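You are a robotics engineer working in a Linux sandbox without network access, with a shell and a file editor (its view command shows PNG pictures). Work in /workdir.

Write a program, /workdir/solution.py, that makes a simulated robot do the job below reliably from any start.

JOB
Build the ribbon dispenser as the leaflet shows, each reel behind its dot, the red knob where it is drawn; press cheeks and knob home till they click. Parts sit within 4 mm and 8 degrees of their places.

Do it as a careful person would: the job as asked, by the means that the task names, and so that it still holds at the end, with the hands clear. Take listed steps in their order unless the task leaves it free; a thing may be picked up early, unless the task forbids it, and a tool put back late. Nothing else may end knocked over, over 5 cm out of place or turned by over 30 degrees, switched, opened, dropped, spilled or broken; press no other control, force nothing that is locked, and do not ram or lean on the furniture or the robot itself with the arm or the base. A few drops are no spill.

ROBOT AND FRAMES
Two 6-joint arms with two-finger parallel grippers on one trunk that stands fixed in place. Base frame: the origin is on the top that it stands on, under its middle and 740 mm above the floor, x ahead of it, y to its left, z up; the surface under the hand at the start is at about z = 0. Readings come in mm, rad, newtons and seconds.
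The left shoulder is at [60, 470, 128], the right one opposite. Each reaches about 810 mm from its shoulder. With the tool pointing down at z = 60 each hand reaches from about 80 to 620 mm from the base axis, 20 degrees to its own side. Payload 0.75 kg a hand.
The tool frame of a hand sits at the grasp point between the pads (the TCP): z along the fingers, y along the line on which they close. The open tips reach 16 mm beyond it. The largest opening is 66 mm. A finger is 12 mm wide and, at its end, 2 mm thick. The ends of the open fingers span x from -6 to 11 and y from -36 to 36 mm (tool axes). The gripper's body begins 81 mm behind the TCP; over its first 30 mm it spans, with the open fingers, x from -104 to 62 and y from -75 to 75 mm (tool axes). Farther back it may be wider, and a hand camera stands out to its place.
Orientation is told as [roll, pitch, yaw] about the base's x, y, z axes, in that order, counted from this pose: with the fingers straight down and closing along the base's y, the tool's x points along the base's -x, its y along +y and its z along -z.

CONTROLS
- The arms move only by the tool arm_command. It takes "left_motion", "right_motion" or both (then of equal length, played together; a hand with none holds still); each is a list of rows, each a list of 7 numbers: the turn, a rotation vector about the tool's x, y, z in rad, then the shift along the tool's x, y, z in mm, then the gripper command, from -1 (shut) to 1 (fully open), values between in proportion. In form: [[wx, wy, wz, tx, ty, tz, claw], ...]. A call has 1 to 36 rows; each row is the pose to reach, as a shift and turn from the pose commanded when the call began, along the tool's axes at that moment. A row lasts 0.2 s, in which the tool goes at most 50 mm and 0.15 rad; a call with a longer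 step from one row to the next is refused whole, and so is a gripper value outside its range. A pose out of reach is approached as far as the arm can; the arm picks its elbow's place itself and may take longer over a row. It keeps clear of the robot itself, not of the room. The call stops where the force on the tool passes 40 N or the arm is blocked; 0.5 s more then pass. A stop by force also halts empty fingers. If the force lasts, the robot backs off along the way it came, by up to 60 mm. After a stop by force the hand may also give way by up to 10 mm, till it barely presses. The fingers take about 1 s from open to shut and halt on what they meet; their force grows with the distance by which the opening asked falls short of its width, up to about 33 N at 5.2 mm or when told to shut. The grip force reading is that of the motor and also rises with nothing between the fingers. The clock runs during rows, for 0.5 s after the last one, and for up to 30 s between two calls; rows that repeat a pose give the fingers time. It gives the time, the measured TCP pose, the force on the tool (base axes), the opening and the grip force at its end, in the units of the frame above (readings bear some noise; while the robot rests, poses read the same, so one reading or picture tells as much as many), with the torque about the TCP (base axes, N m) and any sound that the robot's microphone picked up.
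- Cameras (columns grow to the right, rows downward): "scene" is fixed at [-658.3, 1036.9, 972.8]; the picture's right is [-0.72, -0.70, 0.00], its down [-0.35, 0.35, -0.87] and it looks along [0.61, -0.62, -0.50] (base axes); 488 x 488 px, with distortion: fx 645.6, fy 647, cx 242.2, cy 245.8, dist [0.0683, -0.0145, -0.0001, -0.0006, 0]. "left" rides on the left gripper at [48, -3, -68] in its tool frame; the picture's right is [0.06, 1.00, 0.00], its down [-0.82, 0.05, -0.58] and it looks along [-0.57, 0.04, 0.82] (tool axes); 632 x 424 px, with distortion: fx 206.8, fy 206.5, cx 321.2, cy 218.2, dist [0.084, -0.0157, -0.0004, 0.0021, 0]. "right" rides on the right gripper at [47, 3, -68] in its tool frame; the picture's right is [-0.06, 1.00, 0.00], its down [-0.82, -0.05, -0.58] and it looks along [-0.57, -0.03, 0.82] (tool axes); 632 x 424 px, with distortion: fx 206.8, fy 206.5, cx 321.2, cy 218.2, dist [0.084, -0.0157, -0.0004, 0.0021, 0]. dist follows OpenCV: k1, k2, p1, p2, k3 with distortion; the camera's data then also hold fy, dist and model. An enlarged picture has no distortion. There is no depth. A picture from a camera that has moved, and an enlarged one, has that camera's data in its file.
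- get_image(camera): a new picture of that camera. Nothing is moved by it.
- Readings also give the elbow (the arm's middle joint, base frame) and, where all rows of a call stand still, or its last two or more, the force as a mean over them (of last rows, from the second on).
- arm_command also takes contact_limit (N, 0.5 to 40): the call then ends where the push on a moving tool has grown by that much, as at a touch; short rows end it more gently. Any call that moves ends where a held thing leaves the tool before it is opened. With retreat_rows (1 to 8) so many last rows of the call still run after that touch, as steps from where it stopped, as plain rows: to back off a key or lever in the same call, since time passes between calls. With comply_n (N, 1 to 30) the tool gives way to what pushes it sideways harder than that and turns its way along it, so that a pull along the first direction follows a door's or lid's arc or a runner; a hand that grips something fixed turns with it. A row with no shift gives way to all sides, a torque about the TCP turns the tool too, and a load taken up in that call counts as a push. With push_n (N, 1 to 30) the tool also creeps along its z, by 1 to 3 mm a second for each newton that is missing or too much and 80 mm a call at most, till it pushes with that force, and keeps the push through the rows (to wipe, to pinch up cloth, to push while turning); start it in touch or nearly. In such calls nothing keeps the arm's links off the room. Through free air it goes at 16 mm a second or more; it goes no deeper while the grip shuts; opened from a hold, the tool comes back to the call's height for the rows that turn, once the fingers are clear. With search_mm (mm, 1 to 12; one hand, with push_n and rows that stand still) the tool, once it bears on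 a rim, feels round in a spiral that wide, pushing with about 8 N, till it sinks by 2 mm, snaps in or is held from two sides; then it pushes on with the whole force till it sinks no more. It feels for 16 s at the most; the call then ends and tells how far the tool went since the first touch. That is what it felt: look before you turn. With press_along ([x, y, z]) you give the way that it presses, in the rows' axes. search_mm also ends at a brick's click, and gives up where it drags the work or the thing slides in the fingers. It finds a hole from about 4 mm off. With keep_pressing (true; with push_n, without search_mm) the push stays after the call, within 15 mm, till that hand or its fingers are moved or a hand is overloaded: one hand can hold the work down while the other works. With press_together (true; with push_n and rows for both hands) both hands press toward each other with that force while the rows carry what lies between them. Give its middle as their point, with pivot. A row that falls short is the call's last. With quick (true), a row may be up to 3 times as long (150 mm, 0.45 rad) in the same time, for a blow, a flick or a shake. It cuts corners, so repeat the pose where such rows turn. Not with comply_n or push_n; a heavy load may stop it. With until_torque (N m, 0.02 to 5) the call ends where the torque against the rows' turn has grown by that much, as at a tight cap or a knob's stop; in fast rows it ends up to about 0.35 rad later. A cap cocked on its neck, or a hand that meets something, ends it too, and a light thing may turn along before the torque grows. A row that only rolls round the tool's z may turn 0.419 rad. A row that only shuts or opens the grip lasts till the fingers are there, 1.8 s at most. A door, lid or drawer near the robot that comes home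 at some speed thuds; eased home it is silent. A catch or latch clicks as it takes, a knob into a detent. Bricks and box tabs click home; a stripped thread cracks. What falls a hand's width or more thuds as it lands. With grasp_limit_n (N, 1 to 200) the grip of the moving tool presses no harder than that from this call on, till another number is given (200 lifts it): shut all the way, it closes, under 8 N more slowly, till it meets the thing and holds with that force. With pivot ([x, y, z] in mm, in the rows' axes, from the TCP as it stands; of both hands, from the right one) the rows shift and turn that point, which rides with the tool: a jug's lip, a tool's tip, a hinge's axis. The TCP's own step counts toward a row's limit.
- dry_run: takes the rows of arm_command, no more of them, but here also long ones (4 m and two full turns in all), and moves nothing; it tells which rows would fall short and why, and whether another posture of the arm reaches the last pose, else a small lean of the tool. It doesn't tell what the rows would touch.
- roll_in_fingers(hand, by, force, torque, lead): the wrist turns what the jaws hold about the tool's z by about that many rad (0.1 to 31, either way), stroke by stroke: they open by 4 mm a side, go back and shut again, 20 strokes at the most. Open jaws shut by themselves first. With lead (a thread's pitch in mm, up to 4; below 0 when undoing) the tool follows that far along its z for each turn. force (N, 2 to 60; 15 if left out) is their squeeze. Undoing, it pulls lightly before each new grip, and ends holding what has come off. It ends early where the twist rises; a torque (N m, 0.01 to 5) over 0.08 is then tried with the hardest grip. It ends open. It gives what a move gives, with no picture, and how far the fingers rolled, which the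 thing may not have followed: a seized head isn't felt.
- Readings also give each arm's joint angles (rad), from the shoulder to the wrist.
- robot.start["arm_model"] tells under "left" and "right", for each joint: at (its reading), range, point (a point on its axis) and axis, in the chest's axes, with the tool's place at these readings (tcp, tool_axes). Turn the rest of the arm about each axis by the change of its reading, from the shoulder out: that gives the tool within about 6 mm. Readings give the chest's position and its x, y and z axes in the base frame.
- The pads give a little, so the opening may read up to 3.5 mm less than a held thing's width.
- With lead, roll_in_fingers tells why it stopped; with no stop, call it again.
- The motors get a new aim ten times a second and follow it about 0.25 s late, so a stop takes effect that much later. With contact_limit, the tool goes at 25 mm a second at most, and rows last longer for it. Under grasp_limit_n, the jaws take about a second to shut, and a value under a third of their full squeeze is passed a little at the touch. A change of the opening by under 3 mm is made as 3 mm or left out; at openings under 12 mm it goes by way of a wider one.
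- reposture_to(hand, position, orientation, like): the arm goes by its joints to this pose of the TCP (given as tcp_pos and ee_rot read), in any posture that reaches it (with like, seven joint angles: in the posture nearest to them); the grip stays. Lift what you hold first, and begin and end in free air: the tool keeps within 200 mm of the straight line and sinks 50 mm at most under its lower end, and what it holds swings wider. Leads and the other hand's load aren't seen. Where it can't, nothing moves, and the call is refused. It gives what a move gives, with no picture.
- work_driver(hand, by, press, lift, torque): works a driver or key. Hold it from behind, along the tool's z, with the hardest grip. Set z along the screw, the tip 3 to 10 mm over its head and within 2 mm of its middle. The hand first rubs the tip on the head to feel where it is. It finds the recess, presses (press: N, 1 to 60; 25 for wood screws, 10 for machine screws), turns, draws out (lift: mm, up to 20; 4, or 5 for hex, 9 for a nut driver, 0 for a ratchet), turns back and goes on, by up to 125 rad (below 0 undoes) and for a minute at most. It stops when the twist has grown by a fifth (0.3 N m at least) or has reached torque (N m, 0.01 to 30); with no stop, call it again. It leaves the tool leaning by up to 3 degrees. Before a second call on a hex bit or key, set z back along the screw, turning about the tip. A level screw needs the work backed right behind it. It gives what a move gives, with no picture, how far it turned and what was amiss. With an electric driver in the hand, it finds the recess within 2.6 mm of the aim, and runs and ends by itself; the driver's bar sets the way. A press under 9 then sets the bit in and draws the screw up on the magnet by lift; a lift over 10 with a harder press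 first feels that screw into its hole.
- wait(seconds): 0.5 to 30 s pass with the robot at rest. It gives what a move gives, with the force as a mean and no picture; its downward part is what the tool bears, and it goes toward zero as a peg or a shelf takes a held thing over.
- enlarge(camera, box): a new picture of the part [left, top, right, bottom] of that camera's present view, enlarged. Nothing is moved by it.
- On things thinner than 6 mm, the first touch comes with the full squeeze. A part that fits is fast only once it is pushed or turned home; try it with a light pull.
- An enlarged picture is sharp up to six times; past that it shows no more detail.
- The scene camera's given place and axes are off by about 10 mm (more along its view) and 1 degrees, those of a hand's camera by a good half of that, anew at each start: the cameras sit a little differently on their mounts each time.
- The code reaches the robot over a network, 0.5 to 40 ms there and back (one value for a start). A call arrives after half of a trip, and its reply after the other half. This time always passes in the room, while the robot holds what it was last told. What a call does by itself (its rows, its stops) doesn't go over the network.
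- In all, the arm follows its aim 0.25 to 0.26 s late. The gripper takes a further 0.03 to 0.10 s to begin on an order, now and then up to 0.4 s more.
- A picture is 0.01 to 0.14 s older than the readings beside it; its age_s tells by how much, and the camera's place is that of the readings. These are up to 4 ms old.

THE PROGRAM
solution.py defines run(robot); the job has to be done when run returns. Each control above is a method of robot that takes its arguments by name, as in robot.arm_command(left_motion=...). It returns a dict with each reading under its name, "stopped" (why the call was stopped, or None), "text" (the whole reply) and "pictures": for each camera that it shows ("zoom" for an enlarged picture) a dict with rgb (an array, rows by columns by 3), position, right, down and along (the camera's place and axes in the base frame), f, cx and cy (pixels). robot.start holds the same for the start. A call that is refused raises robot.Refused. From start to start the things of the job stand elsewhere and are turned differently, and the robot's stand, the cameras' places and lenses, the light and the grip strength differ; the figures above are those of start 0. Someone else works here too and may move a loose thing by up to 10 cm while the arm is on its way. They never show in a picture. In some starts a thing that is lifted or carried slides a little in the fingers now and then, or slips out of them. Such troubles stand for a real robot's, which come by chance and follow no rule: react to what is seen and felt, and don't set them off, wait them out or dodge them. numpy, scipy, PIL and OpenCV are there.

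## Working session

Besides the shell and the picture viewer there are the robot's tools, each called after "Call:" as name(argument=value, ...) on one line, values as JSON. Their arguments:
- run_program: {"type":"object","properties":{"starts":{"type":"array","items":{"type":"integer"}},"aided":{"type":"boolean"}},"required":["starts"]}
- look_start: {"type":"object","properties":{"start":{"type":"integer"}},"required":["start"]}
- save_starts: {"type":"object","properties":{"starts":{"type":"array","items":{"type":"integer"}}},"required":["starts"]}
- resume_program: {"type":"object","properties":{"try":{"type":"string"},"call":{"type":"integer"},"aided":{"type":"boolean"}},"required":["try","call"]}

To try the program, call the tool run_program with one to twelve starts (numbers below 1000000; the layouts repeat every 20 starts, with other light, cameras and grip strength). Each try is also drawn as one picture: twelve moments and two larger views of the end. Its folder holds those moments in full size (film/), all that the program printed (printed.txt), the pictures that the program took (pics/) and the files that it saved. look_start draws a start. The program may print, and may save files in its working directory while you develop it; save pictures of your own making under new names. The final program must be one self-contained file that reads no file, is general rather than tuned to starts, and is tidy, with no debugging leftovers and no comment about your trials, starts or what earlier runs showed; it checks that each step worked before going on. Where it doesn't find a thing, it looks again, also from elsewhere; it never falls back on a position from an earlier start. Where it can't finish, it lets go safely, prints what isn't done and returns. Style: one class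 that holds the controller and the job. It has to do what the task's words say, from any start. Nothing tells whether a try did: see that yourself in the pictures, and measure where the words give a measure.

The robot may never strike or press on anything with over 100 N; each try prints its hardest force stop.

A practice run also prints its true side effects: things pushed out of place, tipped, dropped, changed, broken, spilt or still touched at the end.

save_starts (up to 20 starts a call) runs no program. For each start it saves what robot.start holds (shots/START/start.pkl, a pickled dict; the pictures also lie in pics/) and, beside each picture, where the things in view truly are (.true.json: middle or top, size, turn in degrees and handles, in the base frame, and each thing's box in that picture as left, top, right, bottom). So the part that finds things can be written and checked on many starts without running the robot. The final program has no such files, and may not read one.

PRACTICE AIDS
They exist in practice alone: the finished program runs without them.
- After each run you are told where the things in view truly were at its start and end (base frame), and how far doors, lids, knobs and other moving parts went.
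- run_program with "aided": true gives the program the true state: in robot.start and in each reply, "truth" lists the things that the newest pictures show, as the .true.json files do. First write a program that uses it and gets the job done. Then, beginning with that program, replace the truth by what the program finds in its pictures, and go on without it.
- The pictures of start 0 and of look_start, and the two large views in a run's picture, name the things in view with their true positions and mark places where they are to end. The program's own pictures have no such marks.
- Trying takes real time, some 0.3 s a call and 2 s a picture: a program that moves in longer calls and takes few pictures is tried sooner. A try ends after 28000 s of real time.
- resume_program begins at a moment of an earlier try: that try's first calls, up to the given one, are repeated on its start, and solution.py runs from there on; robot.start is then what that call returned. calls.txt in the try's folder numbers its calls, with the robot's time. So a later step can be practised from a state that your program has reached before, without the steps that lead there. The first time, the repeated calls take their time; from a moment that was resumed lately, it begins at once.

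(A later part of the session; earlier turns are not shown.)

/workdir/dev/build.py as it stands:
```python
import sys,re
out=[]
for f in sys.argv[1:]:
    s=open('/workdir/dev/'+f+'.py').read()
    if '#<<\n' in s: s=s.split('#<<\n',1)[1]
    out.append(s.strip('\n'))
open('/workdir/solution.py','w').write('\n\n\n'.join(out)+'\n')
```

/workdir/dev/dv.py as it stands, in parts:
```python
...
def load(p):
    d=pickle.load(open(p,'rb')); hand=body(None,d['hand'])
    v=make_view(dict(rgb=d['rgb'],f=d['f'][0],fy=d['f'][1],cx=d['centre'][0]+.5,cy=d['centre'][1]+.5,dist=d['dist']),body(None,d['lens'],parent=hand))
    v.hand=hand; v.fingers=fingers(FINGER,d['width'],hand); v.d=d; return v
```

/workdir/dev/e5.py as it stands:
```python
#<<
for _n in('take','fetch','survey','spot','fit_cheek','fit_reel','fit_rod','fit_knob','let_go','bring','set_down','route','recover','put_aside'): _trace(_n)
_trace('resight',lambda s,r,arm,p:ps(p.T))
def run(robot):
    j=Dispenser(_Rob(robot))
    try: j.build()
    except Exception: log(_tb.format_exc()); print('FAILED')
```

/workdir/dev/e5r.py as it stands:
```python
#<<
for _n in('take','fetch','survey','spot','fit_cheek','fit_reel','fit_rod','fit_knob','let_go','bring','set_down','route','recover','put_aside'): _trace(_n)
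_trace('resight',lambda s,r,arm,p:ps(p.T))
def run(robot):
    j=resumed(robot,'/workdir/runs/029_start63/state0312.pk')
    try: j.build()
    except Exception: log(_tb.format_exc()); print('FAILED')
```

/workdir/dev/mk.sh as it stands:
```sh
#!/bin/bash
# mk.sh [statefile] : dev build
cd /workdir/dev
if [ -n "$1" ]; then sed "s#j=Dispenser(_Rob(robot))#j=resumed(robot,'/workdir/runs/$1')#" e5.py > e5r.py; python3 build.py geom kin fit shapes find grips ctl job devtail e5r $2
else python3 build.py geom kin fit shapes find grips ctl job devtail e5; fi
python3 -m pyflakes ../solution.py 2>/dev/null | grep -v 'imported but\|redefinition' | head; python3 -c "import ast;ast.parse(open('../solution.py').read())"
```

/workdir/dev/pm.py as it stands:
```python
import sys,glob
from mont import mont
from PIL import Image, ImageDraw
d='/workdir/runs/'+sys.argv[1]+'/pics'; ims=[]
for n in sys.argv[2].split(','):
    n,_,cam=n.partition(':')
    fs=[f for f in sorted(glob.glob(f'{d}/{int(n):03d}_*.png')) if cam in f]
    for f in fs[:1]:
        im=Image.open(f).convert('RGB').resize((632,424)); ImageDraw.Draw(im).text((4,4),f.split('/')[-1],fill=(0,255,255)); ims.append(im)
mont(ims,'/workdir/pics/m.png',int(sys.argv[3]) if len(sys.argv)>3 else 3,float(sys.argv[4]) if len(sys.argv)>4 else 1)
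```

View /workdir/pics/m.png

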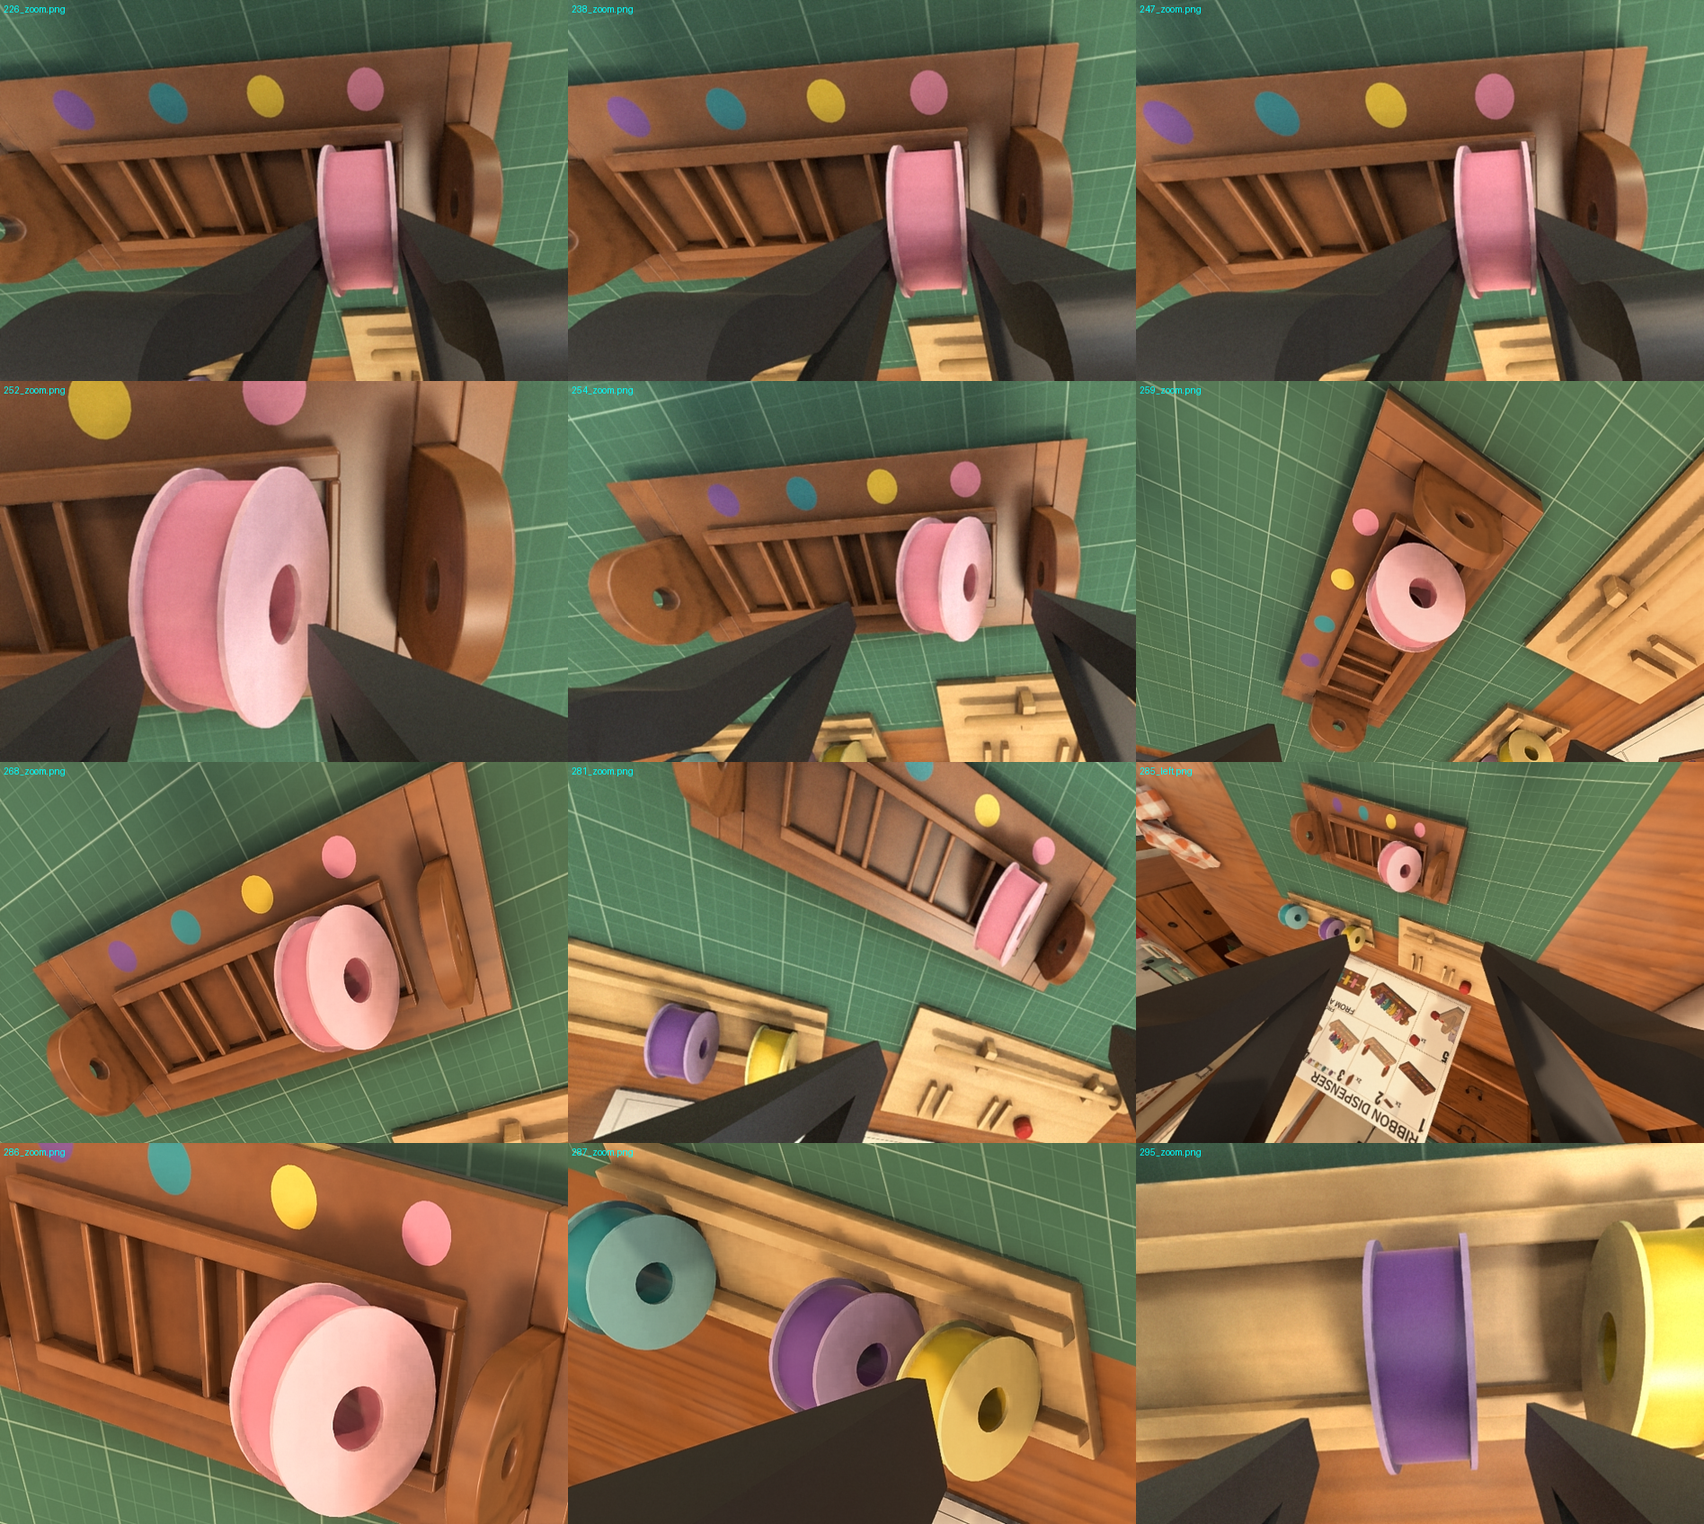

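```bash
cd /workdir/dev; python3 pm.py 045_start121 307,335,364,372,382,386,394,404,410,420,430,456 3 0.9; cat shapes.py | sed -n 1,140p
```

```text
from fit import *
#<<
# ---------------------------------------------------------------- the parts
# The base's frame lies in the middle of its underside, x towards the knob's end, the dots at -y.

COLOURS = ('pink', 'yellow', 'teal', 'purple')
DECK, RAIL_TOP, MIDLINE, SLOT_X, SLOT_FLOOR = 20.2, 28.0, 3.5, 102.0, 8.0
POCKET_X = (-63.0, -21.0, 21.0, 63.0)
DOTS = np.array([(x, -36.3, DECK) for x in POCKET_X])
HOLE_HEIGHT, REEL_RADIUS, ROD_LENGTH, HEAD_LENGTH, KNOB_LENGTH = 40.0, 28.0, 228.0, 20.0, 21.0
PINK_HOLE = np.array([-SLOT_X, MIDLINE, SLOT_FLOOR + HOLE_HEIGHT])


def base_shape():
    edges = [rectangle(-120, 120, -48.5, 48.5, DECK, (-1, -1, 0), gap=4),
             rectangle(-120, 120, -48.5, 48.5, 7.7, DARKER, 0.5, 6)]
    edges += [line((x, y, 8), (x, y, DECK - 1), (x / 120, y / 48.5, 0), weight=0.5)
              for x in (-120, 120) for y in (-48.5, 48.5)]
    solids = [block(-120, 120, -48.5, 48.5, 0, DECK)]
    for side in (-1, 1):
        edges.append(rectangle(side * SLOT_X - 5.4, side * SLOT_X + 5.4, -21.8, 28.8, DECK, LIGHTER, gap=2.6))
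        y0, y1 = sorted((MIDLINE + side * 20.6, MIDLINE + side * 26.9))
        edges.append(rectangle(-77.9, 77.9, y0, y1, RAIL_TOP, weight=0.4, gap=4.4))
        solids.append(block(-77.9, 77.9, y0, y1, 20, RAIL_TOP))
    for dot, step in zip(DOTS, [(-0.5, -1, 0), (-1, 0, -1), (0, 1, 1), (0, 0, 1)]):
        edges.append(arc(dot, 7.5, 20, step, 1.5))
        for side in (-1, 1):
            x0, x1 = sorted((dot[0] + side * 12.3, dot[0] + side * 15.1))
            edges += [line((x0, -13.5, RAIL_TOP), (x0, 20.5, RAIL_TOP), -EX, DARKER, 0.3, 4.4),
                      line((x1, -13.5, RAIL_TOP), (x1, 20.5, RAIL_TOP), EX, DARKER, 0.3, 4.4)]
            solids.append(block(x0, x1, -17, 24, 20, RAIL_TOP))
    return shape(edges, solids)


def cheek_shape():
    """Upright on its foot, its faces across x."""
    a = np.linspace(0, np.pi, 17)
    rim = [(25, 0)] + list(zip(25 * np.cos(a), 39.5 + 22.1 * np.sin(a))) + [(-25, 0), (25, 0)]
    edges = []
    for x in (-5.0, 5.0):
        edges.append(arc(np.array([x, 0, 39.7]), 5.9, 18, u=EY, v=EZ))
        edges += [line((x, *p), (x, *q), (x / 5, q[1] - p[1], p[0] - q[0]), gap=2.4) for p, q in zip(rim, rim[1:])]
    edges += [line((-5, y, 0), (5, y, 0), -EZ, gap=1.2) for y in (-25, 25)]
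    return shape(edges, [solid([(x, *p) for x in (-5, 5) for p in rim], 0.15)],
                 [barrel((-5, 0, 39.5), 10 * EX, 25 * EY, 22.1 * EZ, gap=1.2)])


def reel_shape():
    """About its middle, its axis along z."""
    edges = [arc(EZ * side * z, r, n) for side in (-1, 1) for z, r, n in ((11, 28, 48), (9.35, 28, 48), (11, 8.6, 18))]
    solids = [drum((-11, 25.5), (11, 25.5)), drum((-11, 28), (-9.35, 28)), drum((11, 28), (9.35, 28))]
    return shape(edges, solids, [round_wall(-8, 8, 25.5)])


def knob_shape():
    """Its mouth at the origin, its closed end towards z."""
    edges = [arc(0 * EZ, 12, 28), arc(0 * EZ, 5.4, 18, LIGHTER), arc(16.5 * EZ, 12, 28), arc(KNOB_LENGTH * EZ, 9, 24)]
    return shape(edges, [drum((0, 12), (16.5, 12), (KNOB_LENGTH, 9))], [round_wall(1, 15, 12)])


def rod_shapes():
    """The whole rod, and its head and neck alone: the shoulder of the head at the origin, the tip towards z."""
    head = [arc(0 * EZ, 11, 28), arc((2 - HEAD_LENGTH) * EZ, 11, 28), arc(-HEAD_LENGTH * EZ, 9, 24)]
    tip = [arc(ROD_LENGTH * EZ, 2.5, 10), arc((ROD_LENGTH - 4) * EZ, 5, 12)]
    solids = [drum((0, 11), (2 - HEAD_LENGTH, 11), (-HEAD_LENGTH, 9)),
              drum((0, 5), (ROD_LENGTH - 4, 5), (ROD_LENGTH, 2.5))]
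    return (shape(head + tip, solids, [round_wall(-16, -1, 11), round_wall(2, ROD_LENGTH - 5, 5, 0.5)]),
            shape(head, solids, [round_wall(-16, -1, 11), round_wall(2, 30, 5)]))


def finger_shapes():
    """One finger in tool axes, its pad at y = 0: its outline, and the room that it hides."""
    back, front, outer = np.array([-1.2, 0, 16]), np.array([8.7, 0, 16]), np.array([8.7, 1.5, 16])
    edges = [line(back, front, EZ, LIGHTER, 2, 1.1), line(back, (-14.2, 3.5, -20.8), -EX, LIGHTER, 1, 1.5),
             line(outer, (14.4, 13.3, -11.6), EX + EY, LIGHTER, 1, 1.1)]
    wedge = [(x, y, 17) for x in (-2, 9.7) for y in (-0.3, 2.5)]
    wedge += [(-28, 4, -60), (26, 0, -60), (-28, 35, -60), (26, 37, -60)]
    knuckle = [(x, y, z) for x in (0, 28) for y in (1, 26) for z in (-36, -70)]
    return shape(edges, []), shape(edges, [solid(wedge, 0), solid(knuckle, 0)])


BASE, CHEEK, REEL, KNOB = base_shape(), cheek_shape(), reel_shape(), knob_shape()
ROD, ROD_HEAD = rod_shapes()
FINGER_OUTLINE, FINGER = finger_shapes()
HOLDER = Record(solids=[block(5, 11, -25, 25, 0, 11), block(-11, -5, -25, 25, 0, 11)])    # hides a cheek's foot
SPAN = Record(solids=[block(-112, 112, MIDLINE - 33, MIDLINE + 33, 0, 80)])               # round cheeks and reels


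def fingers(form, width, hand):
    return [body(form, np.diag([1.0, side, 1, 1]) @ frame((0, width / 2, 0)), parent=hand) for side in (1, -1)]
```

View /workdir/pics/m.png

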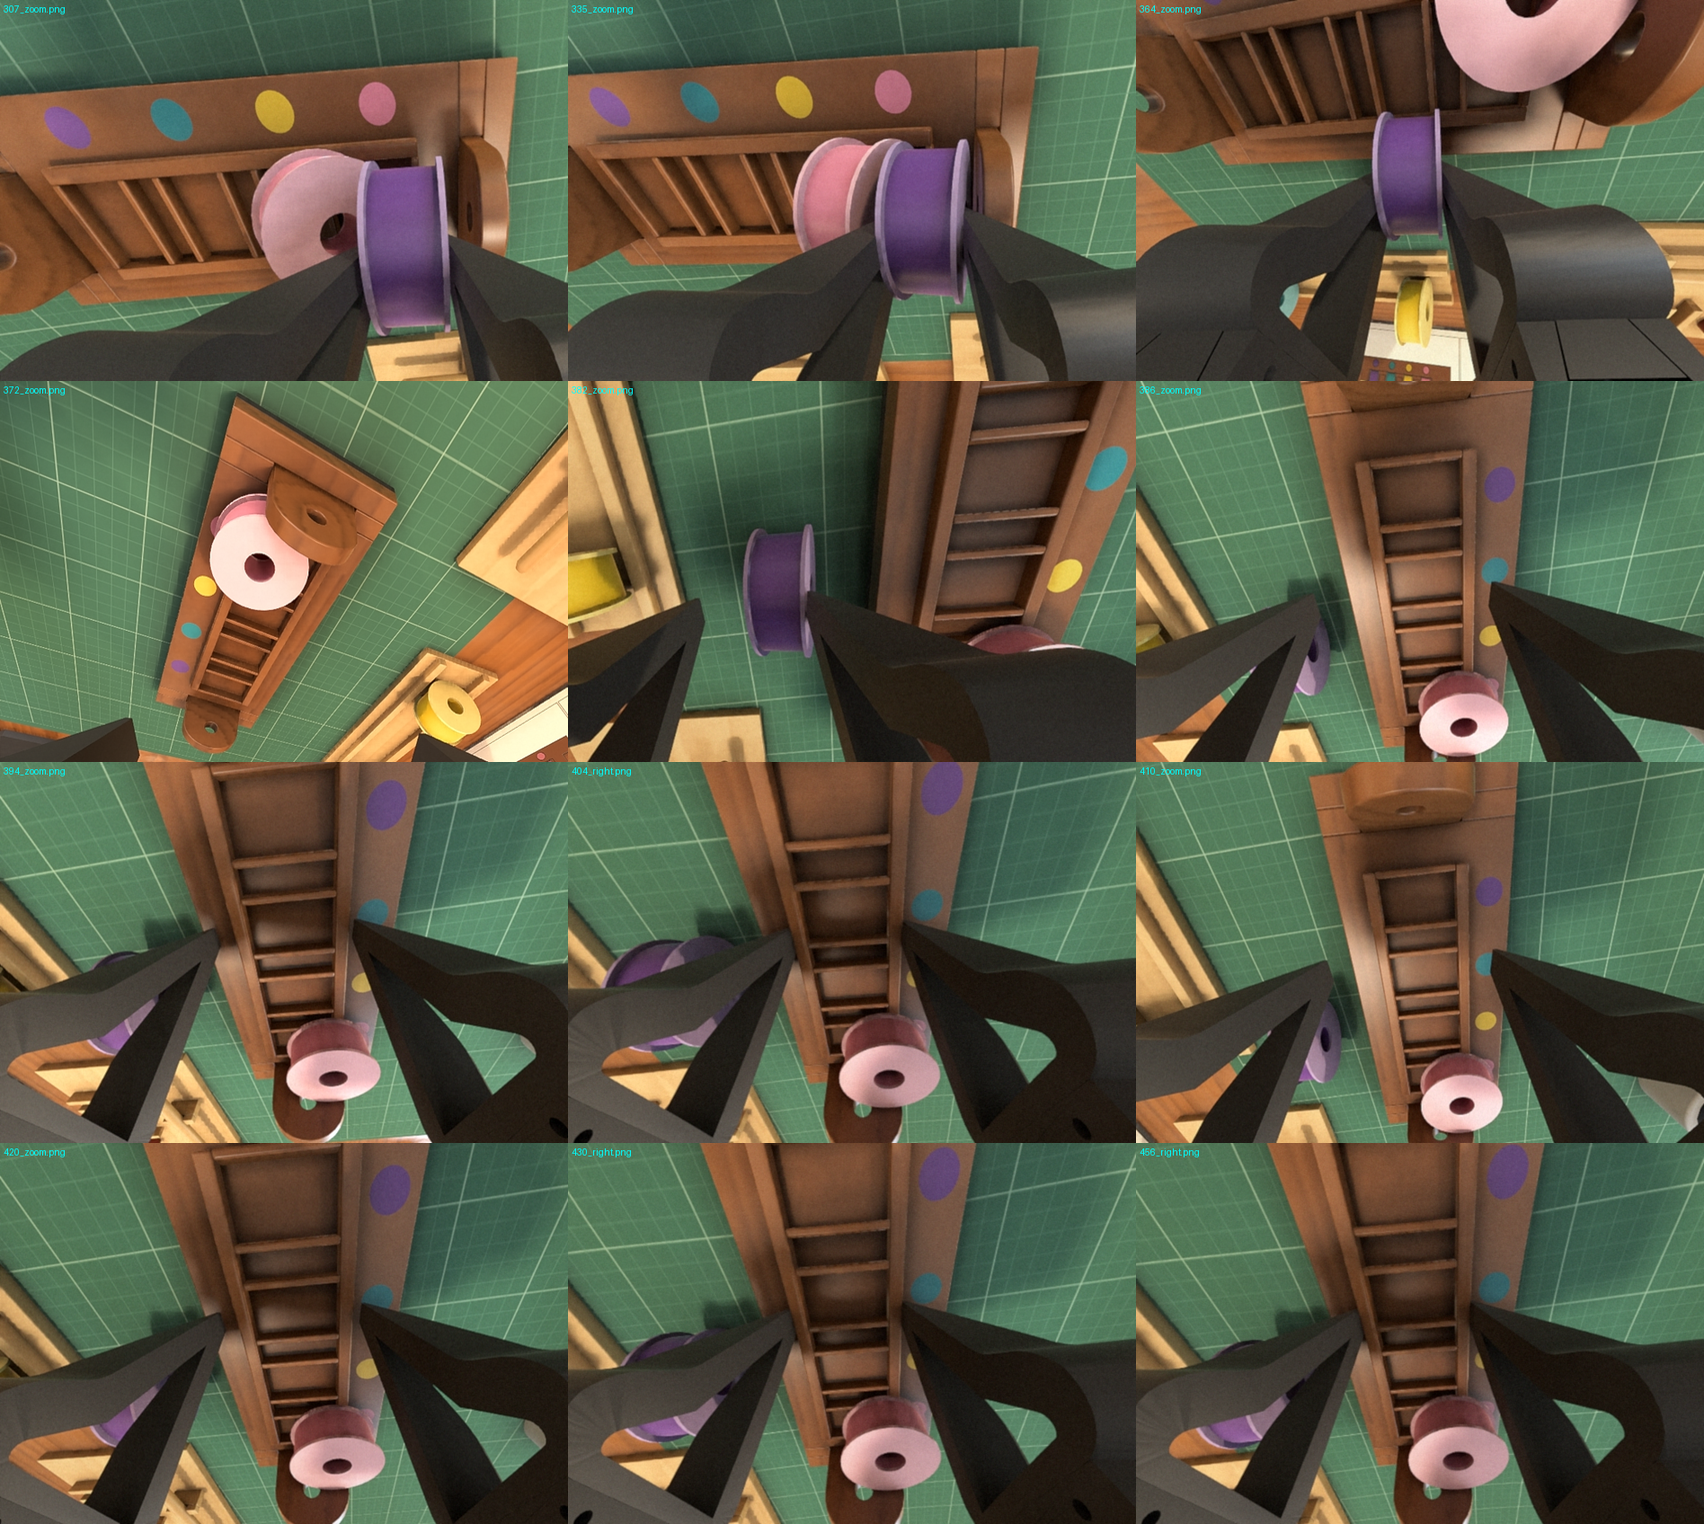

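```bash
cd /workdir/dev; cat ../runs/045_start121/pics/394_zoom.json; python3 - <<'E'
import json,glob,numpy as np
np.set_printoptions(precision=3,suppress=True)
for n in (382,386,390,394,404,410,412,416,420,430,456,482,508):
    f=glob.glob(f'/workdir/runs/045_start121/pics/{n}_*.json')
    if not f: continue
    j=json.load(open(f[0])); print(n,np.array(j['position']),np.array(j['along']),np.array(j['right']))
E
./mk.sh; cat audit.sh
```

```text
{"position": [241.6, -163.0, 116.6], "right": [-0.9975, 0.0414, 0.0567], "down": [0.0647, 0.8574, 0.5105], "along": [-0.0274, 0.5129, -0.858], "f": 222.6, "cx": 327.1, "cy": 220.1, "age_s": 0.049}382 [ 341.  -124.3  150.7] [-0.023  0.403 -0.915] [-0.999  0.03   0.038]
386 [ 248.8 -171.   166.1] [-0.032  0.466 -0.884] [-0.997  0.049  0.062]
390 [ 241.6 -164.9  148.1] [-0.03   0.512 -0.859] [-0.998  0.037  0.057]
394 [ 241.6 -163.   116.6] [-0.027  0.513 -0.858] [-0.998  0.041  0.057]
404 [ 240.9 -149.3  117.2] [-0.05   0.444 -0.894] [-0.997  0.026  0.069]
410 [ 246.1 -184.1  167.5] [-0.05   0.423 -0.905] [-0.996  0.044  0.076]
412 [ 248.2 -177.5  167.5] [-0.033  0.469 -0.882] [-0.997  0.045  0.061]
416 [ 241.9 -169.2  148. ] [-0.033  0.514 -0.857] [-0.998  0.031  0.057]
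420 [ 240.8 -168.7  116.6] [-0.033  0.511 -0.859] [-0.998  0.031  0.057]
430 [ 241.4 -155.5  117. ] [-0.052  0.44  -0.897] [-0.997  0.026  0.071]
456 [ 241.8 -160.7  117. ] [-0.052  0.442 -0.895] [-0.997  0.025  0.071]
482 [ 242.7 -167.2  117. ] [-0.058  0.44  -0.896] [-0.997  0.016  0.073]
508 [ 242.8 -171.5  117.2] [-0.061  0.439 -0.897] [-0.997  0.014  0.074]
#!/bin/bash
cd /workdir/runs
for d in $1_*; do o=$d/out.txt; echo "$d snaps $(grep -c 'heard.*snap' $o) pop $(grep -c 'heard.*pop' $o) thud $(grep -c 'heard.*thud' $o) other $(grep heard $o | grep -vc 'snap\|pop\|thud') jam $(grep -c JAM $o) setb $(grep -c SETBACK $o) tips $(grep '\] tip' $o | sed 's/.*tip \([0-9]*\).* \([-0-9.]*\) *\]/\1:\2/' | paste -sd' ')"; done
```

Call:
run_program(starts=[121])

```text
start 121: the program ran to its end; ended at 830 s after 488 calls; force stops 0; side effects: none; picture: runs/046_start121/film.png
truly, at the start (base frame, mm): dispenser base middle [228.0, -83.0, 14.0], turned 68.0 degrees; satin reel middle [421.0, -218.0, 36.0], turned -180.0 degrees; satin reel middle [421.0, -106.0, 36.0], turned -180.0 degrees; satin reel middle [421.0, -274.0, 36.0], turned -180.0 degrees; satin reel middle [421.0, -162.0, 36.0], turned -180.0 degrees; dispenser rod middle [379.0, 138.0, 27.0], turned -2.0 degrees; end cheek middle [457.0, 114.0, 39.0], turned -92.0 degrees; end cheek middle [454.0, 39.0, 39.0], turned -92.0 degrees; rod knob middle [466.0, 157.0, 19.0], turned 0.0 degrees; reel rack middle [420.0, -190.0, 8.0], turned -90.0 degrees; parts board middle [425.0, 135.0, 14.0], turned -92.0 degrees; dispenser leaflet middle [626.0, -26.0, 133.0], turned -92.0 degrees; teal t-shirt middle [330.0, 523.0, 36.0], its own corners (two of the hem, then the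 upper outer ends) [[335.0, 444.0, 5.0], [327.0, 516.0, 5.0], [429.0, 572.0, 5.0], [254.0, 468.0, 5.0]], the middle of its top edge [353.0, 607.0, 9.0], 20% lying open; washing tub middle [340.0, 520.0, 35.0], turned 0.0 degrees
truly, at the end (base frame, mm): dispenser base middle [235.0, -29.0, 14.0], turned -95.0 degrees; satin reel middle [245.0, 33.0, 48.0], turned 175.0 degrees; satin reel middle [239.0, -8.0, 48.0], turned 175.0 degrees; satin reel middle [235.0, -49.0, 48.0], turned 176.0 degrees; satin reel middle [232.0, -92.0, 48.0], turned 175.0 degrees; dispenser rod middle [239.0, -26.0, 47.0], turned -5.0 degrees; end cheek middle [247.0, 73.0, 39.0], turned 85.0 degrees; end cheek middle [229.0, -131.0, 39.0], turned -95.0 degrees; rod knob middle [228.0, -148.0, 47.0], turned -5.0 degrees; teal t-shirt middle [330.0, 523.0, 36.0], its own corners (two of the hem, then the upper outer ends) [[335.0, 444.0, 5.0], [327.0, 516.0, 5.0], [429.0, 572.0, 5.0], [254.0, 468.0, 5.0]], the middle of its top edge [353.0, 607.0, 9.0], 20% lying open; washing tub middle [340.0, 520.0, 35.0], turned 0.0 degrees; checked napkin middle [309.0, -633.0, 20.0], its own corners [[237.0, -584.0, 1.0], [278.0, -693.0, 1.0], [277.0, -669.0, 38.0], [365.0, -513.0, 3.0]], 22% lying open; reel rack middle [420.0, -190.0, 8.0], turned -90.0 degrees; parts board middle [423.0, 138.0, 14.0], turned -92.0 degrees
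The ribbon dispenser is built.
```

```bash
cd /workdir/runs/046_start121; ls state*; awk '/fit_reel/{p=1} /fit_rod/{p=0} p' out.txt | grep -v '   fit\|resight\|spot\|open_to' | cut -c1-200 | head -120
```

```text
state0000.pk
state0107.pk
state0124.pk
state0169.pk
state0186.pk
state0207.pk
state0232.pk
state0274.pk
state0300.pk
state0394.pk
state0465.pk
[186] > fit_reel pink reel
[186] > fetch pink reel
[186] > route pink reel
[186] > survey 
[186] plan pink reel True 0.0 right 22 (432.1,-217.8,53.7) z[-0.    0.01 -1.  ] yaw -179.5 (246.8,36.9,67.2) z[-0.01  0.   -1.  ] yaw 176.3
[186] > take pink reel 
[189] < settle right 0.99 [ 0.55  0.52  0.02  0.02  0.58 -0.12]
[191] < settle right 0.84 [ 0.34  0.11 -0.34  0.26  0.32 -0.52]
[194] held pink reel 0.95 [ 0.24  0.01 -0.19 -1.02 -0.04 -0.04]
[196] < sight_base right True (235.5,-26.7,0.1) z[0.01 0.   1.  ] yaw -93.6 rest 7 misfit 3.6 off [ 0.78  0.61  0.08 -0.4  -2.47  5.33]
[197] held pink reel 0.95 [ 0.16  0.    0.05 -0.01 -0.05  0.1 ]
[197] > bring right
[199] held pink reel 0.92 [-0.01  0.   -0.02  0.02  0.01 -0.07]
[200] < sight_base right True (235.5,-25.7,-0.3) z[ 0.01 -0.    1.  ] yaw -93.7 rest 7 misfit 6.7 off [ 0.77  0.66  0.09 -0.41 -2.47  5.33]
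[201] < settle right 1.42 [-0.5  -0.81 -0.09 -0.46 -0.19 -0.87]
[203] after [ 0.15 -0.24  0.19 -0.19  0.43  0.9 ] [ 0.  -1.5  2.7]
[203] > let_go right
[206] < sight_base right True (235.7,-25.5,-0.2) z[ 0. -0.  1.] yaw -93.7 rest 8 misfit 2.2 off [ 0.78  0.66  0.09 -0.41 -2.46  5.34]
[207] seat pink reel 0.97 0.97 [ 0.    0.08  0.14 -0.14  1.01  0.93]
[207] STATE ['yellow reel']
[207] > fit_reel yellow reel
[207] > fetch yellow reel
[207] > route yellow reel
[207] > survey 
[207] plan yellow reel True 0.1 right 22 (431.8,-106.0,54.4) z[-0.    0.01 -1.  ] yaw -179.9 (247.1,-5.3,66.0) z[-0.18  0.01 -0.98] yaw 176.4
[207] > take yellow reel 
[210] < settle right 0.82 [ 0.38  0.49 -0.08  0.12 -0.37  0.32]
[215] < settle right 0.91 [-0.11  0.17  0.05 -0.24  0.03 -0.85]
[218] held yellow reel 0.95 [-0.06  0.01  0.1  -0.19 -0.02  0.33]
[220] < sight_base right True (235.4,-25.5,-0.3) z[ 0.01 -0.    1.  ] yaw -93.7 rest 8 misfit 2.5 off [ 0.79  0.66  0.1  -0.41 -2.46  5.36]
[221] held yellow reel 0.95 [-0.01  0.01  0.06  0.   -0.02  0.1 ]
[221] > bring right
[223] held yellow reel 0.94 [ 0.06  0.    0.01  0.01 -0.01 -0.08]
[224] < sight_base right True (235.4,-25.5,-0.4) z[ 0.01 -0.    1.  ] yaw -93.7 rest 8 misfit 1.7 off [ 0.8   0.65  0.12 -0.41 -2.46  5.38]
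[226] < settle right 0.98 [ 0.03 -0.29  0.03  0.71  0.48 -0.35]
[228] after [ 0.01  0.11  0.19  0.04 -0.47  1.02] [-1.4 -1.4  0.6]
[228] > let_go right
[231] < sight_base right True (235.3,-25.5,-0.2) z[ 0. -0.  1.] yaw -93.7 rest 9 misfit 0.9 off [ 0.81  0.65  0.13 -0.41 -2.46  5.39]
[232] seat yellow reel 0.96 0.96 [ 0.    0.1   0.22 -0.11 -1.19  0.99]
[232] STATE ['teal reel']
[232] > fit_reel teal reel
[232] > fetch teal reel
[232] > route teal reel
[232] > survey 
[232] plan teal reel True 0.1 right 22 (431.9,-273.7,54.5) z[-0.  0. -1.] yaw -179.9 (244.0,-47.2,65.9) z[-0.18  0.01 -0.98] yaw 176.3
[232] > take teal reel 
[238] < settle right 1.76 [ 0.42  0.06 -0.01 -0.23  1.63  0.41]
[242] < settle right 0.94 [-0.03  0.05  0.23 -0.67  0.25 -0.56]
[245] held teal reel 0.95 [-0.04  0.01  0.27  0.03 -0.07  0.12]
[247] < sight_base right True (235.1,-25.4,-0.3) z[ 0. -0.  1.] yaw -93.7 rest 9 misfit 0.5 off [ 0.81  0.64  0.13 -0.4  -2.46  5.4 ]
[248] held teal reel 0.94 [-0.08  0.01  0.05  0.02  0.02  0.04]
[248] > bring right
[250] held teal reel 0.94 [ 0.03  0.01 -0.03 -0.   -0.01  0.01]
[251] < sight_base right True (235.4,-25.5,-0.3) z[0. 0. 1.] yaw -93.7 rest 9 misfit 0.6 off [ 0.8   0.64  0.14 -0.41 -2.47  5.39]
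[254] < settle right 1.36 [-0.08 -0.16 -0.11  1.2  -0.61  0.01]
[256] after [ 0.1   0.7   0.03 -2.22  0.05  8.64] [-0.4 -1.4 10.8]
[257] > bring right
[260] held teal reel 0.94 [ 0.    0.01 -0.02 -0.01  0.01 -0.  ]
[261] < sight_base right True (235.2,-25.5,-0.2) z[0. 0. 1.] yaw -93.7 rest 10 misfit 0.3 off [ 0.8   0.64  0.14 -0.41 -2.47  5.39]
[267] < settle right 1.92 [-0.22  0.01  0.1  -0.68 -0.04 -1.78]
[268]    >> arm_command {'push_n': 8, 'press_along': [-0.11159834186188028, -0.2860933793560419, 0.9516808227459029], 'search_mm': 3} None the right tool went since the first touch: [-0.2, -0.6, 0.0]
[269] held teal reel 0.94 [ 0.41  0.02 -0.04 -0.01 -0.04 -0.18]
[270] < sight_base right True (235.4,-25.4,-0.1) z[0. 0. 1.] yaw -93.7 rest 11 misfit 0.1 off [ 0.8   0.63  0.14 -0.41 -2.47  5.38]
[270] felt [ 0.15  0.71  0.3   1.31 -1.12  0.62] [2.4 4.6 7.4]
[270] > let_go right
[273] < sight_base right True (235.4,-25.4,-0.0) z[0. 0. 1.] yaw -93.7 rest 11 misfit 0.2 off [ 0.8   0.63  0.14 -0.41 -2.47  5.38]
[274] seat teal reel 0.95 0.95 [-0.   -0.03  1.11 -0.42 -0.88  0.69]
[274] STATE ['purple reel']
[274] > fit_reel purple reel
[274] > fetch purple reel
[274] > route purple reel
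[274] > survey 
[274] plan purple reel True 0.1 right 22 (432.2,-161.8,53.3) z[-0.  0. -1.] yaw -179.9 (241.1,-88.8,66.2) z[-0.17  0.01 -0.98] yaw 176.3
[274] > take purple reel 
[280] < settle right 0.96 [ 0.02 -0.18 -0.04 -0.71 -0.53  0.31]
[285] < settle right 1.97 [-0.15  0.44 -0.02 -1.83 -0.35 -0.41]
[288] held purple reel 0.94 [ 0.32  0.    0.17  0.96 -0.12 -0.51]
[290] < sight_base right True (235.7,-25.4,0.2) z[-0.  0.  1.] yaw -93.7 rest 11 misfit 0.5 off [ 0.79  0.64  0.14 -0.41 -2.47  5.37]
[291] held purple reel 0.94 [ 0.05  0.01  0.03 -0.   -0.02  0.06]
[291] > bring right
[293] held purple reel 0.92 [ 0.05  0.01 -0.01  0.02 -0.    0.01]
[294] < sight_base right True (235.8,-25.3,0.2) z[-0.01 -0.    1.  ] yaw -93.7 rest 11 misfit 1.9 off [ 0.79  0.64  0.14 -0.41 -2.47  5.37]
[294] < settle right 1.44 [-0.35  0.29  0.39  0.4  -0.45  1.14]
[296] after [ 0.25 -0.06  0.19  0.78 -0.19  0.38] [ 0.7 -1.1  3.4]
[296] > let_go right
[299] < sight_base right True (235.5,-25.7,-0.2) z[-0.  0.  1.] yaw -93.7 rest 12 misfit 0.8 off [ 0.78  0.64  0.14 -0.41 -2.47  5.36]
[300] seat purple reel 0.96 0.96 [-0.    0.2   0.08  0.37 -0.89  0.83]
[300] STATE ['rod']
```

```bash
cd /workdir/runs; for d in 03[4-9]_* 040_* 042_* 043_* 046_*; do [ -f $d/out.txt ] && grep -H '\] after\|\] felt.*\|seat .* reel\|> fit_reel' $d/out.txt | awk '/fit_reel/{p=1} p' ; done | cut -c1-150 > /tmp/reels.txt; grep -c after /tmp/reels.txt; python3 - <<'E'
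import re,numpy as np
L=open('/tmp/reels.txt').read().split('\n')
A=[];cur=None
for l in L:
    if 'fit_reel' in l: cur=l.split()[-2]
    if '] after' in l:
        v=[float(x) for x in re.findall(r'-?\d+\.?\d*(?:e-?\d+)?',l.split('after')[1])]
        A.append((l.split('/')[0],cur,v))
    if 'felt' in l: print(cur,l)
V=np.array([a[2] for a in A]); print(len(V)); np.set_printoptions(precision=2,suppress=True,linewidth=200)
print(V.mean(0),V.std(0))
for a in A:
    if np.abs(a[2][3:6]).max()>4.0: print(a)
E
```

```text
129
yellow 038_start71/out.txt:[257] felt [ 1.    0.6  -1.45  0.88 -0.78  0.59] [2.8 2.  6.4]
teal 038_start71/out.txt:[296] felt [ 0.69  0.15 -0.69  0.58 -0.73  0.21] [ 0.  -2.9  9.6]
teal 038_start72/out.txt:[290] felt [ 0.38  0.07  0.74  0.82 -0.85  0.29] [-2.2 -5.6 11.9]
yellow 038_start73/out.txt:[218] felt [ 0.56  0.73 -0.64  1.18  0.16  0.58] [ 1.5 -0.3  6.5]
yellow 038_start76/out.txt:[247] felt [ 0.89  0.6  -0.74  1.03 -1.16  0.69] [3.8 2.6 8. ]
teal 038_start76/out.txt:[286] felt [-0.12  0.23  0.25  0.82  0.35 -0.08] [-2.3 -2.1 11.1]
pink 038_start77/out.txt:[178] felt [ 0.6   0.31  0.42  0.56 -0.58  0.75] [-2.5 -7.2 11.7]
pink 038_start78/out.txt:[212] felt [0.32 0.71 0.61 1.17 0.44 0.42] [-2.2 -2.7  9.2]
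yellow 038_start79/out.txt:[238] felt [ 0.45  0.39 -0.71  0.86  0.07  0.72] [ 0.9  0.5 11.5]
purple 038_start79/out.txt:[296] felt [ 0.06  0.67 -0.17  1.23  0.01 -0.06] [-1.1 -0.6  9.9]
pink 039_start80/out.txt:[213] felt [ 1.77  0.27 -0.85 -0.4  -0.78  0.61] [-0.1 -0.3  0.8]
purple 039_start80/out.txt:[306] felt [-0.08  1.92 -0.04  2.09 -0.71  0.66] [0.6 0.  0.8]
pink 039_start81/out.txt:[239] felt [ 0.43  0.91 -0.28  1.34  0.6   0.9 ] [-0.3 -0.1  6.2]
yellow 039_start82/out.txt:[223] felt [-0.04  0.06  0.6   0.34 -0.86  0.4 ] [-1.  -4.7 10.5]
teal 039_start82/out.txt:[257] felt [ 0.13  0.44 -0.39  0.71  0.07  0.06] [-1.  -3.4 13.8]
purple 039_start83/out.txt:[264] felt [ 0.86  0.44 -1.45  0.53  0.14 -0.17] [-1.4 -4.5 10.1]
teal 039_start84/out.txt:[256] felt [ 0.76  0.71 -0.96  1.14 -0.74  0.15] [-0.7 -0.9 10.1]
teal 039_start85/out.txt:[273] felt [-0.14  0.36 -0.32  0.76 -0.39 -0.06] [-1.9 -4.  10.2]
purple 039_start85/out.txt:[309] felt [ 0.26  0.55  0.18  1.15 -0.55  0.31] [-1.2 -1.7 10. ]
yellow 039_start86/out.txt:[215] felt [ 2.46  1.25 -2.25 -0.02 -2.07  1.99] [9.6 2.2 7.4]
pink 039_start87/out.txt:[207] felt [ 0.61  2.08  0.09  1.86 -0.3   1.26] [ 1.  -0.2  3.1]
teal 039_start88/out.txt:[317] felt [ 0.73  0.72  0.08  1.16 -0.55  0.26] [ 1.4 -1.7 10.5]
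pink 039_start89/out.txt:[195] felt [ 0.39  2.71  0.32  1.86 -0.83  1.37] [-0.6 -1.4  2.3]
yellow 040_start65/out.txt:[228] felt [ 0.88  0.71 -0.49  1.2  -0.85  0.59] [3.1 3.6 8.3]
teal 040_start91/out.txt:[250] felt [ 0.34  0.84 -0.09  1.43 -0.24  0.57] [0.3 0.7 7.5]
pink 040_start92/out.txt:[197] felt [ 1.74  2.09 -1.55  1.52 -0.89  0.93] [6.8 8.9 5.5]
teal 040_start92/out.txt:[321] felt [ 0.85  0.87  0.08  1.57 -0.56  0.27] [0.6 0.2 7.1]
purple 040_start93/out.txt:[286] felt [-0.01  1.87 -0.03  2.02 -0.6   0.68] [-0.9  0.4  0. ]
purple 040_start95/out.txt:[284] felt [-0.1  -0.01  1.05  0.83 -0.22 -0.09] [-0.6 -3.  10.2]
teal 042_start105/out.txt:[238] felt [ 0.4   0.71  0.37  0.95 -0.62  0.36] [ 0.7 -3.7 10.1]
purple 042_start105/out.txt:[277] felt [ 0.37  2.12 -0.11  1.78 -0.85  0.67] [0.3 0.8 4.6]
teal 046_start121/out.txt:[270] felt [ 0.15  0.71  0.3   1.31 -1.12  0.62] [2.4 4.6 7.4]
129
[ 0.12  0.3  -0.   -0.68  0.45  2.66 -0.1  -0.62  4.31] [0.14 0.35 0.15 0.9  0.63 3.23 0.78 1.26 3.82]
('038_start71', 'yellow', [-0.04, 0.75, -0.11, -1.34, 0.64, 8.66, -0.8, -1.2, 9.1])
('038_start71', 'teal', [0.18, 1.01, -0.2, -2.61, 0.2, 8.03, -0.3, -1.2, 10.4])
('038_start72', 'teal', [0.33, 0.98, -0.11, -2.3, 2.36, 8.64, -0.8, -2.0, 11.4])
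('038_start73', 'yellow', [0.11, 0.93, 0.19, -1.67, 0.38, 8.45, -0.9, -2.9, 6.7])
('038_start76', 'yellow', [0.05, 0.83, -0.04, -1.61, 0.6, 8.46, -0.5, -1.2, 10.1])
('038_start76', 'teal', [0.11, 0.89, -0.05, -1.94, 0.75, 8.58, -0.8, -2.5, 10.9])
('038_start77', 'pink', [0.18, 0.82, -0.01, -2.24, 0.53, 8.31, -0.5, 0.3, 7.4])
('038_start78', 'pink', [0.41, 0.84, 0.14, -2.68, 0.96, 7.93, -0.2, 0.4, 5.0])
('038_start79', 'yellow', [0.21, 0.78, 0.01, -1.72, 0.64, 8.44, -2.3, -4.9, 11.2])
('038_start79', 'purple', [0.23, 1.02, 0.03, -1.74, 2.2, 7.92, -2.4, -4.2, 17.7])
('039_start80', 'pink', [0.21, 0.94, 0.24, -1.85, 0.52, 8.54, -0.7, 0.0, 3.9])
('039_start80', 'purple', [0.29, 0.92, 0.24, -1.63, 0.84, 7.83, -1.1, -2.8, 8.5])
('039_start81', 'pink', [-0.02, 0.85, -0.07, -2.07, -0.25, 9.06, -0.6, -1.8, 8.7])
('039_start82', 'yellow', [0.42, 0.95, 0.05, -1.99, 1.73, 8.72, -0.1, -2.1, 11.6])
('039_start82', 'teal', [0.02, 0.92, 0.11, -1.71, 0.63, 8.07, -0.7, -2.2, 12.7])
('039_start83', 'purple', [0.22, 0.84, 0.01, -1.96, 1.26, 8.26, 0.0, -1.9, 9.0])
('039_start84', 'teal', [0.34, 0.62, -0.21, -1.45, 0.47, 8.63, -0.6, -2.1, 8.4])
('039_start85', 'teal', [0.19, 0.85, -0.07, -1.68, 0.66, 8.55, 1.4, -0.9, 9.1])
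('039_start85', 'purple', [0.24, 0.92, -0.08, -2.01, 0.66, 8.19, -0.3, -2.1, 8.3])
('039_start86', 'yellow', [0.24, 0.87, 0.08, -2.01, 0.69, 8.78, -1.0, -3.3, 12.2])
('039_start87', 'pink', [0.47, 1.17, -0.02, -2.53, 1.13, 8.43, -0.9, -1.9, 10.4])
('039_start88', 'teal', [0.27, 0.85, 0.06, -1.36, 1.35, 8.08, -0.3, -2.6, 12.1])
('039_start89', 'pink', [0.33, 1.07, -0.04, -2.67, 0.94, 8.75, -0.9, -0.5, 8.3])
('040_start65', 'yellow', [0.2, 0.92, -0.11, -1.97, 1.97, 8.15, -0.3, -0.8, 10.4])
('040_start91', 'teal', [0.31, 0.81, 0.08, -1.57, 1.22, 8.25, -0.1, -2.7, 7.8])
('040_start92', 'pink', [0.15, 0.36, -0.14, -0.22, 0.15, 5.73, 0.0, 0.0, 5.4])
('040_start92', 'teal', [0.28, 0.97, 0.03, -1.97, 1.82, 8.55, -1.1, -1.8, 10.5])
('040_start93', 'purple', [0.35, 0.59, -0.08, -0.93, 0.55, 7.69, -1.6, -3.2, 7.3])
('040_start95', 'purple', [0.21, 0.93, -0.21, -1.81, 0.68, 7.9, 0.6, -3.3, 9.8])
('042_start105', 'teal', [-0.2, 0.5, -0.06, -0.81, 0.22, 4.98, 0.2, -0.2, 8.1])
('042_start105', 'purple', [0.34, 1.13, -0.15, -2.62, 1.53, 8.19, -0.1, -2.6, 8.4])
('046_start121', 'teal', [0.1, 0.7, 0.03, -2.22, 0.05, 8.64, -0.4, -1.4, 10.8])
```

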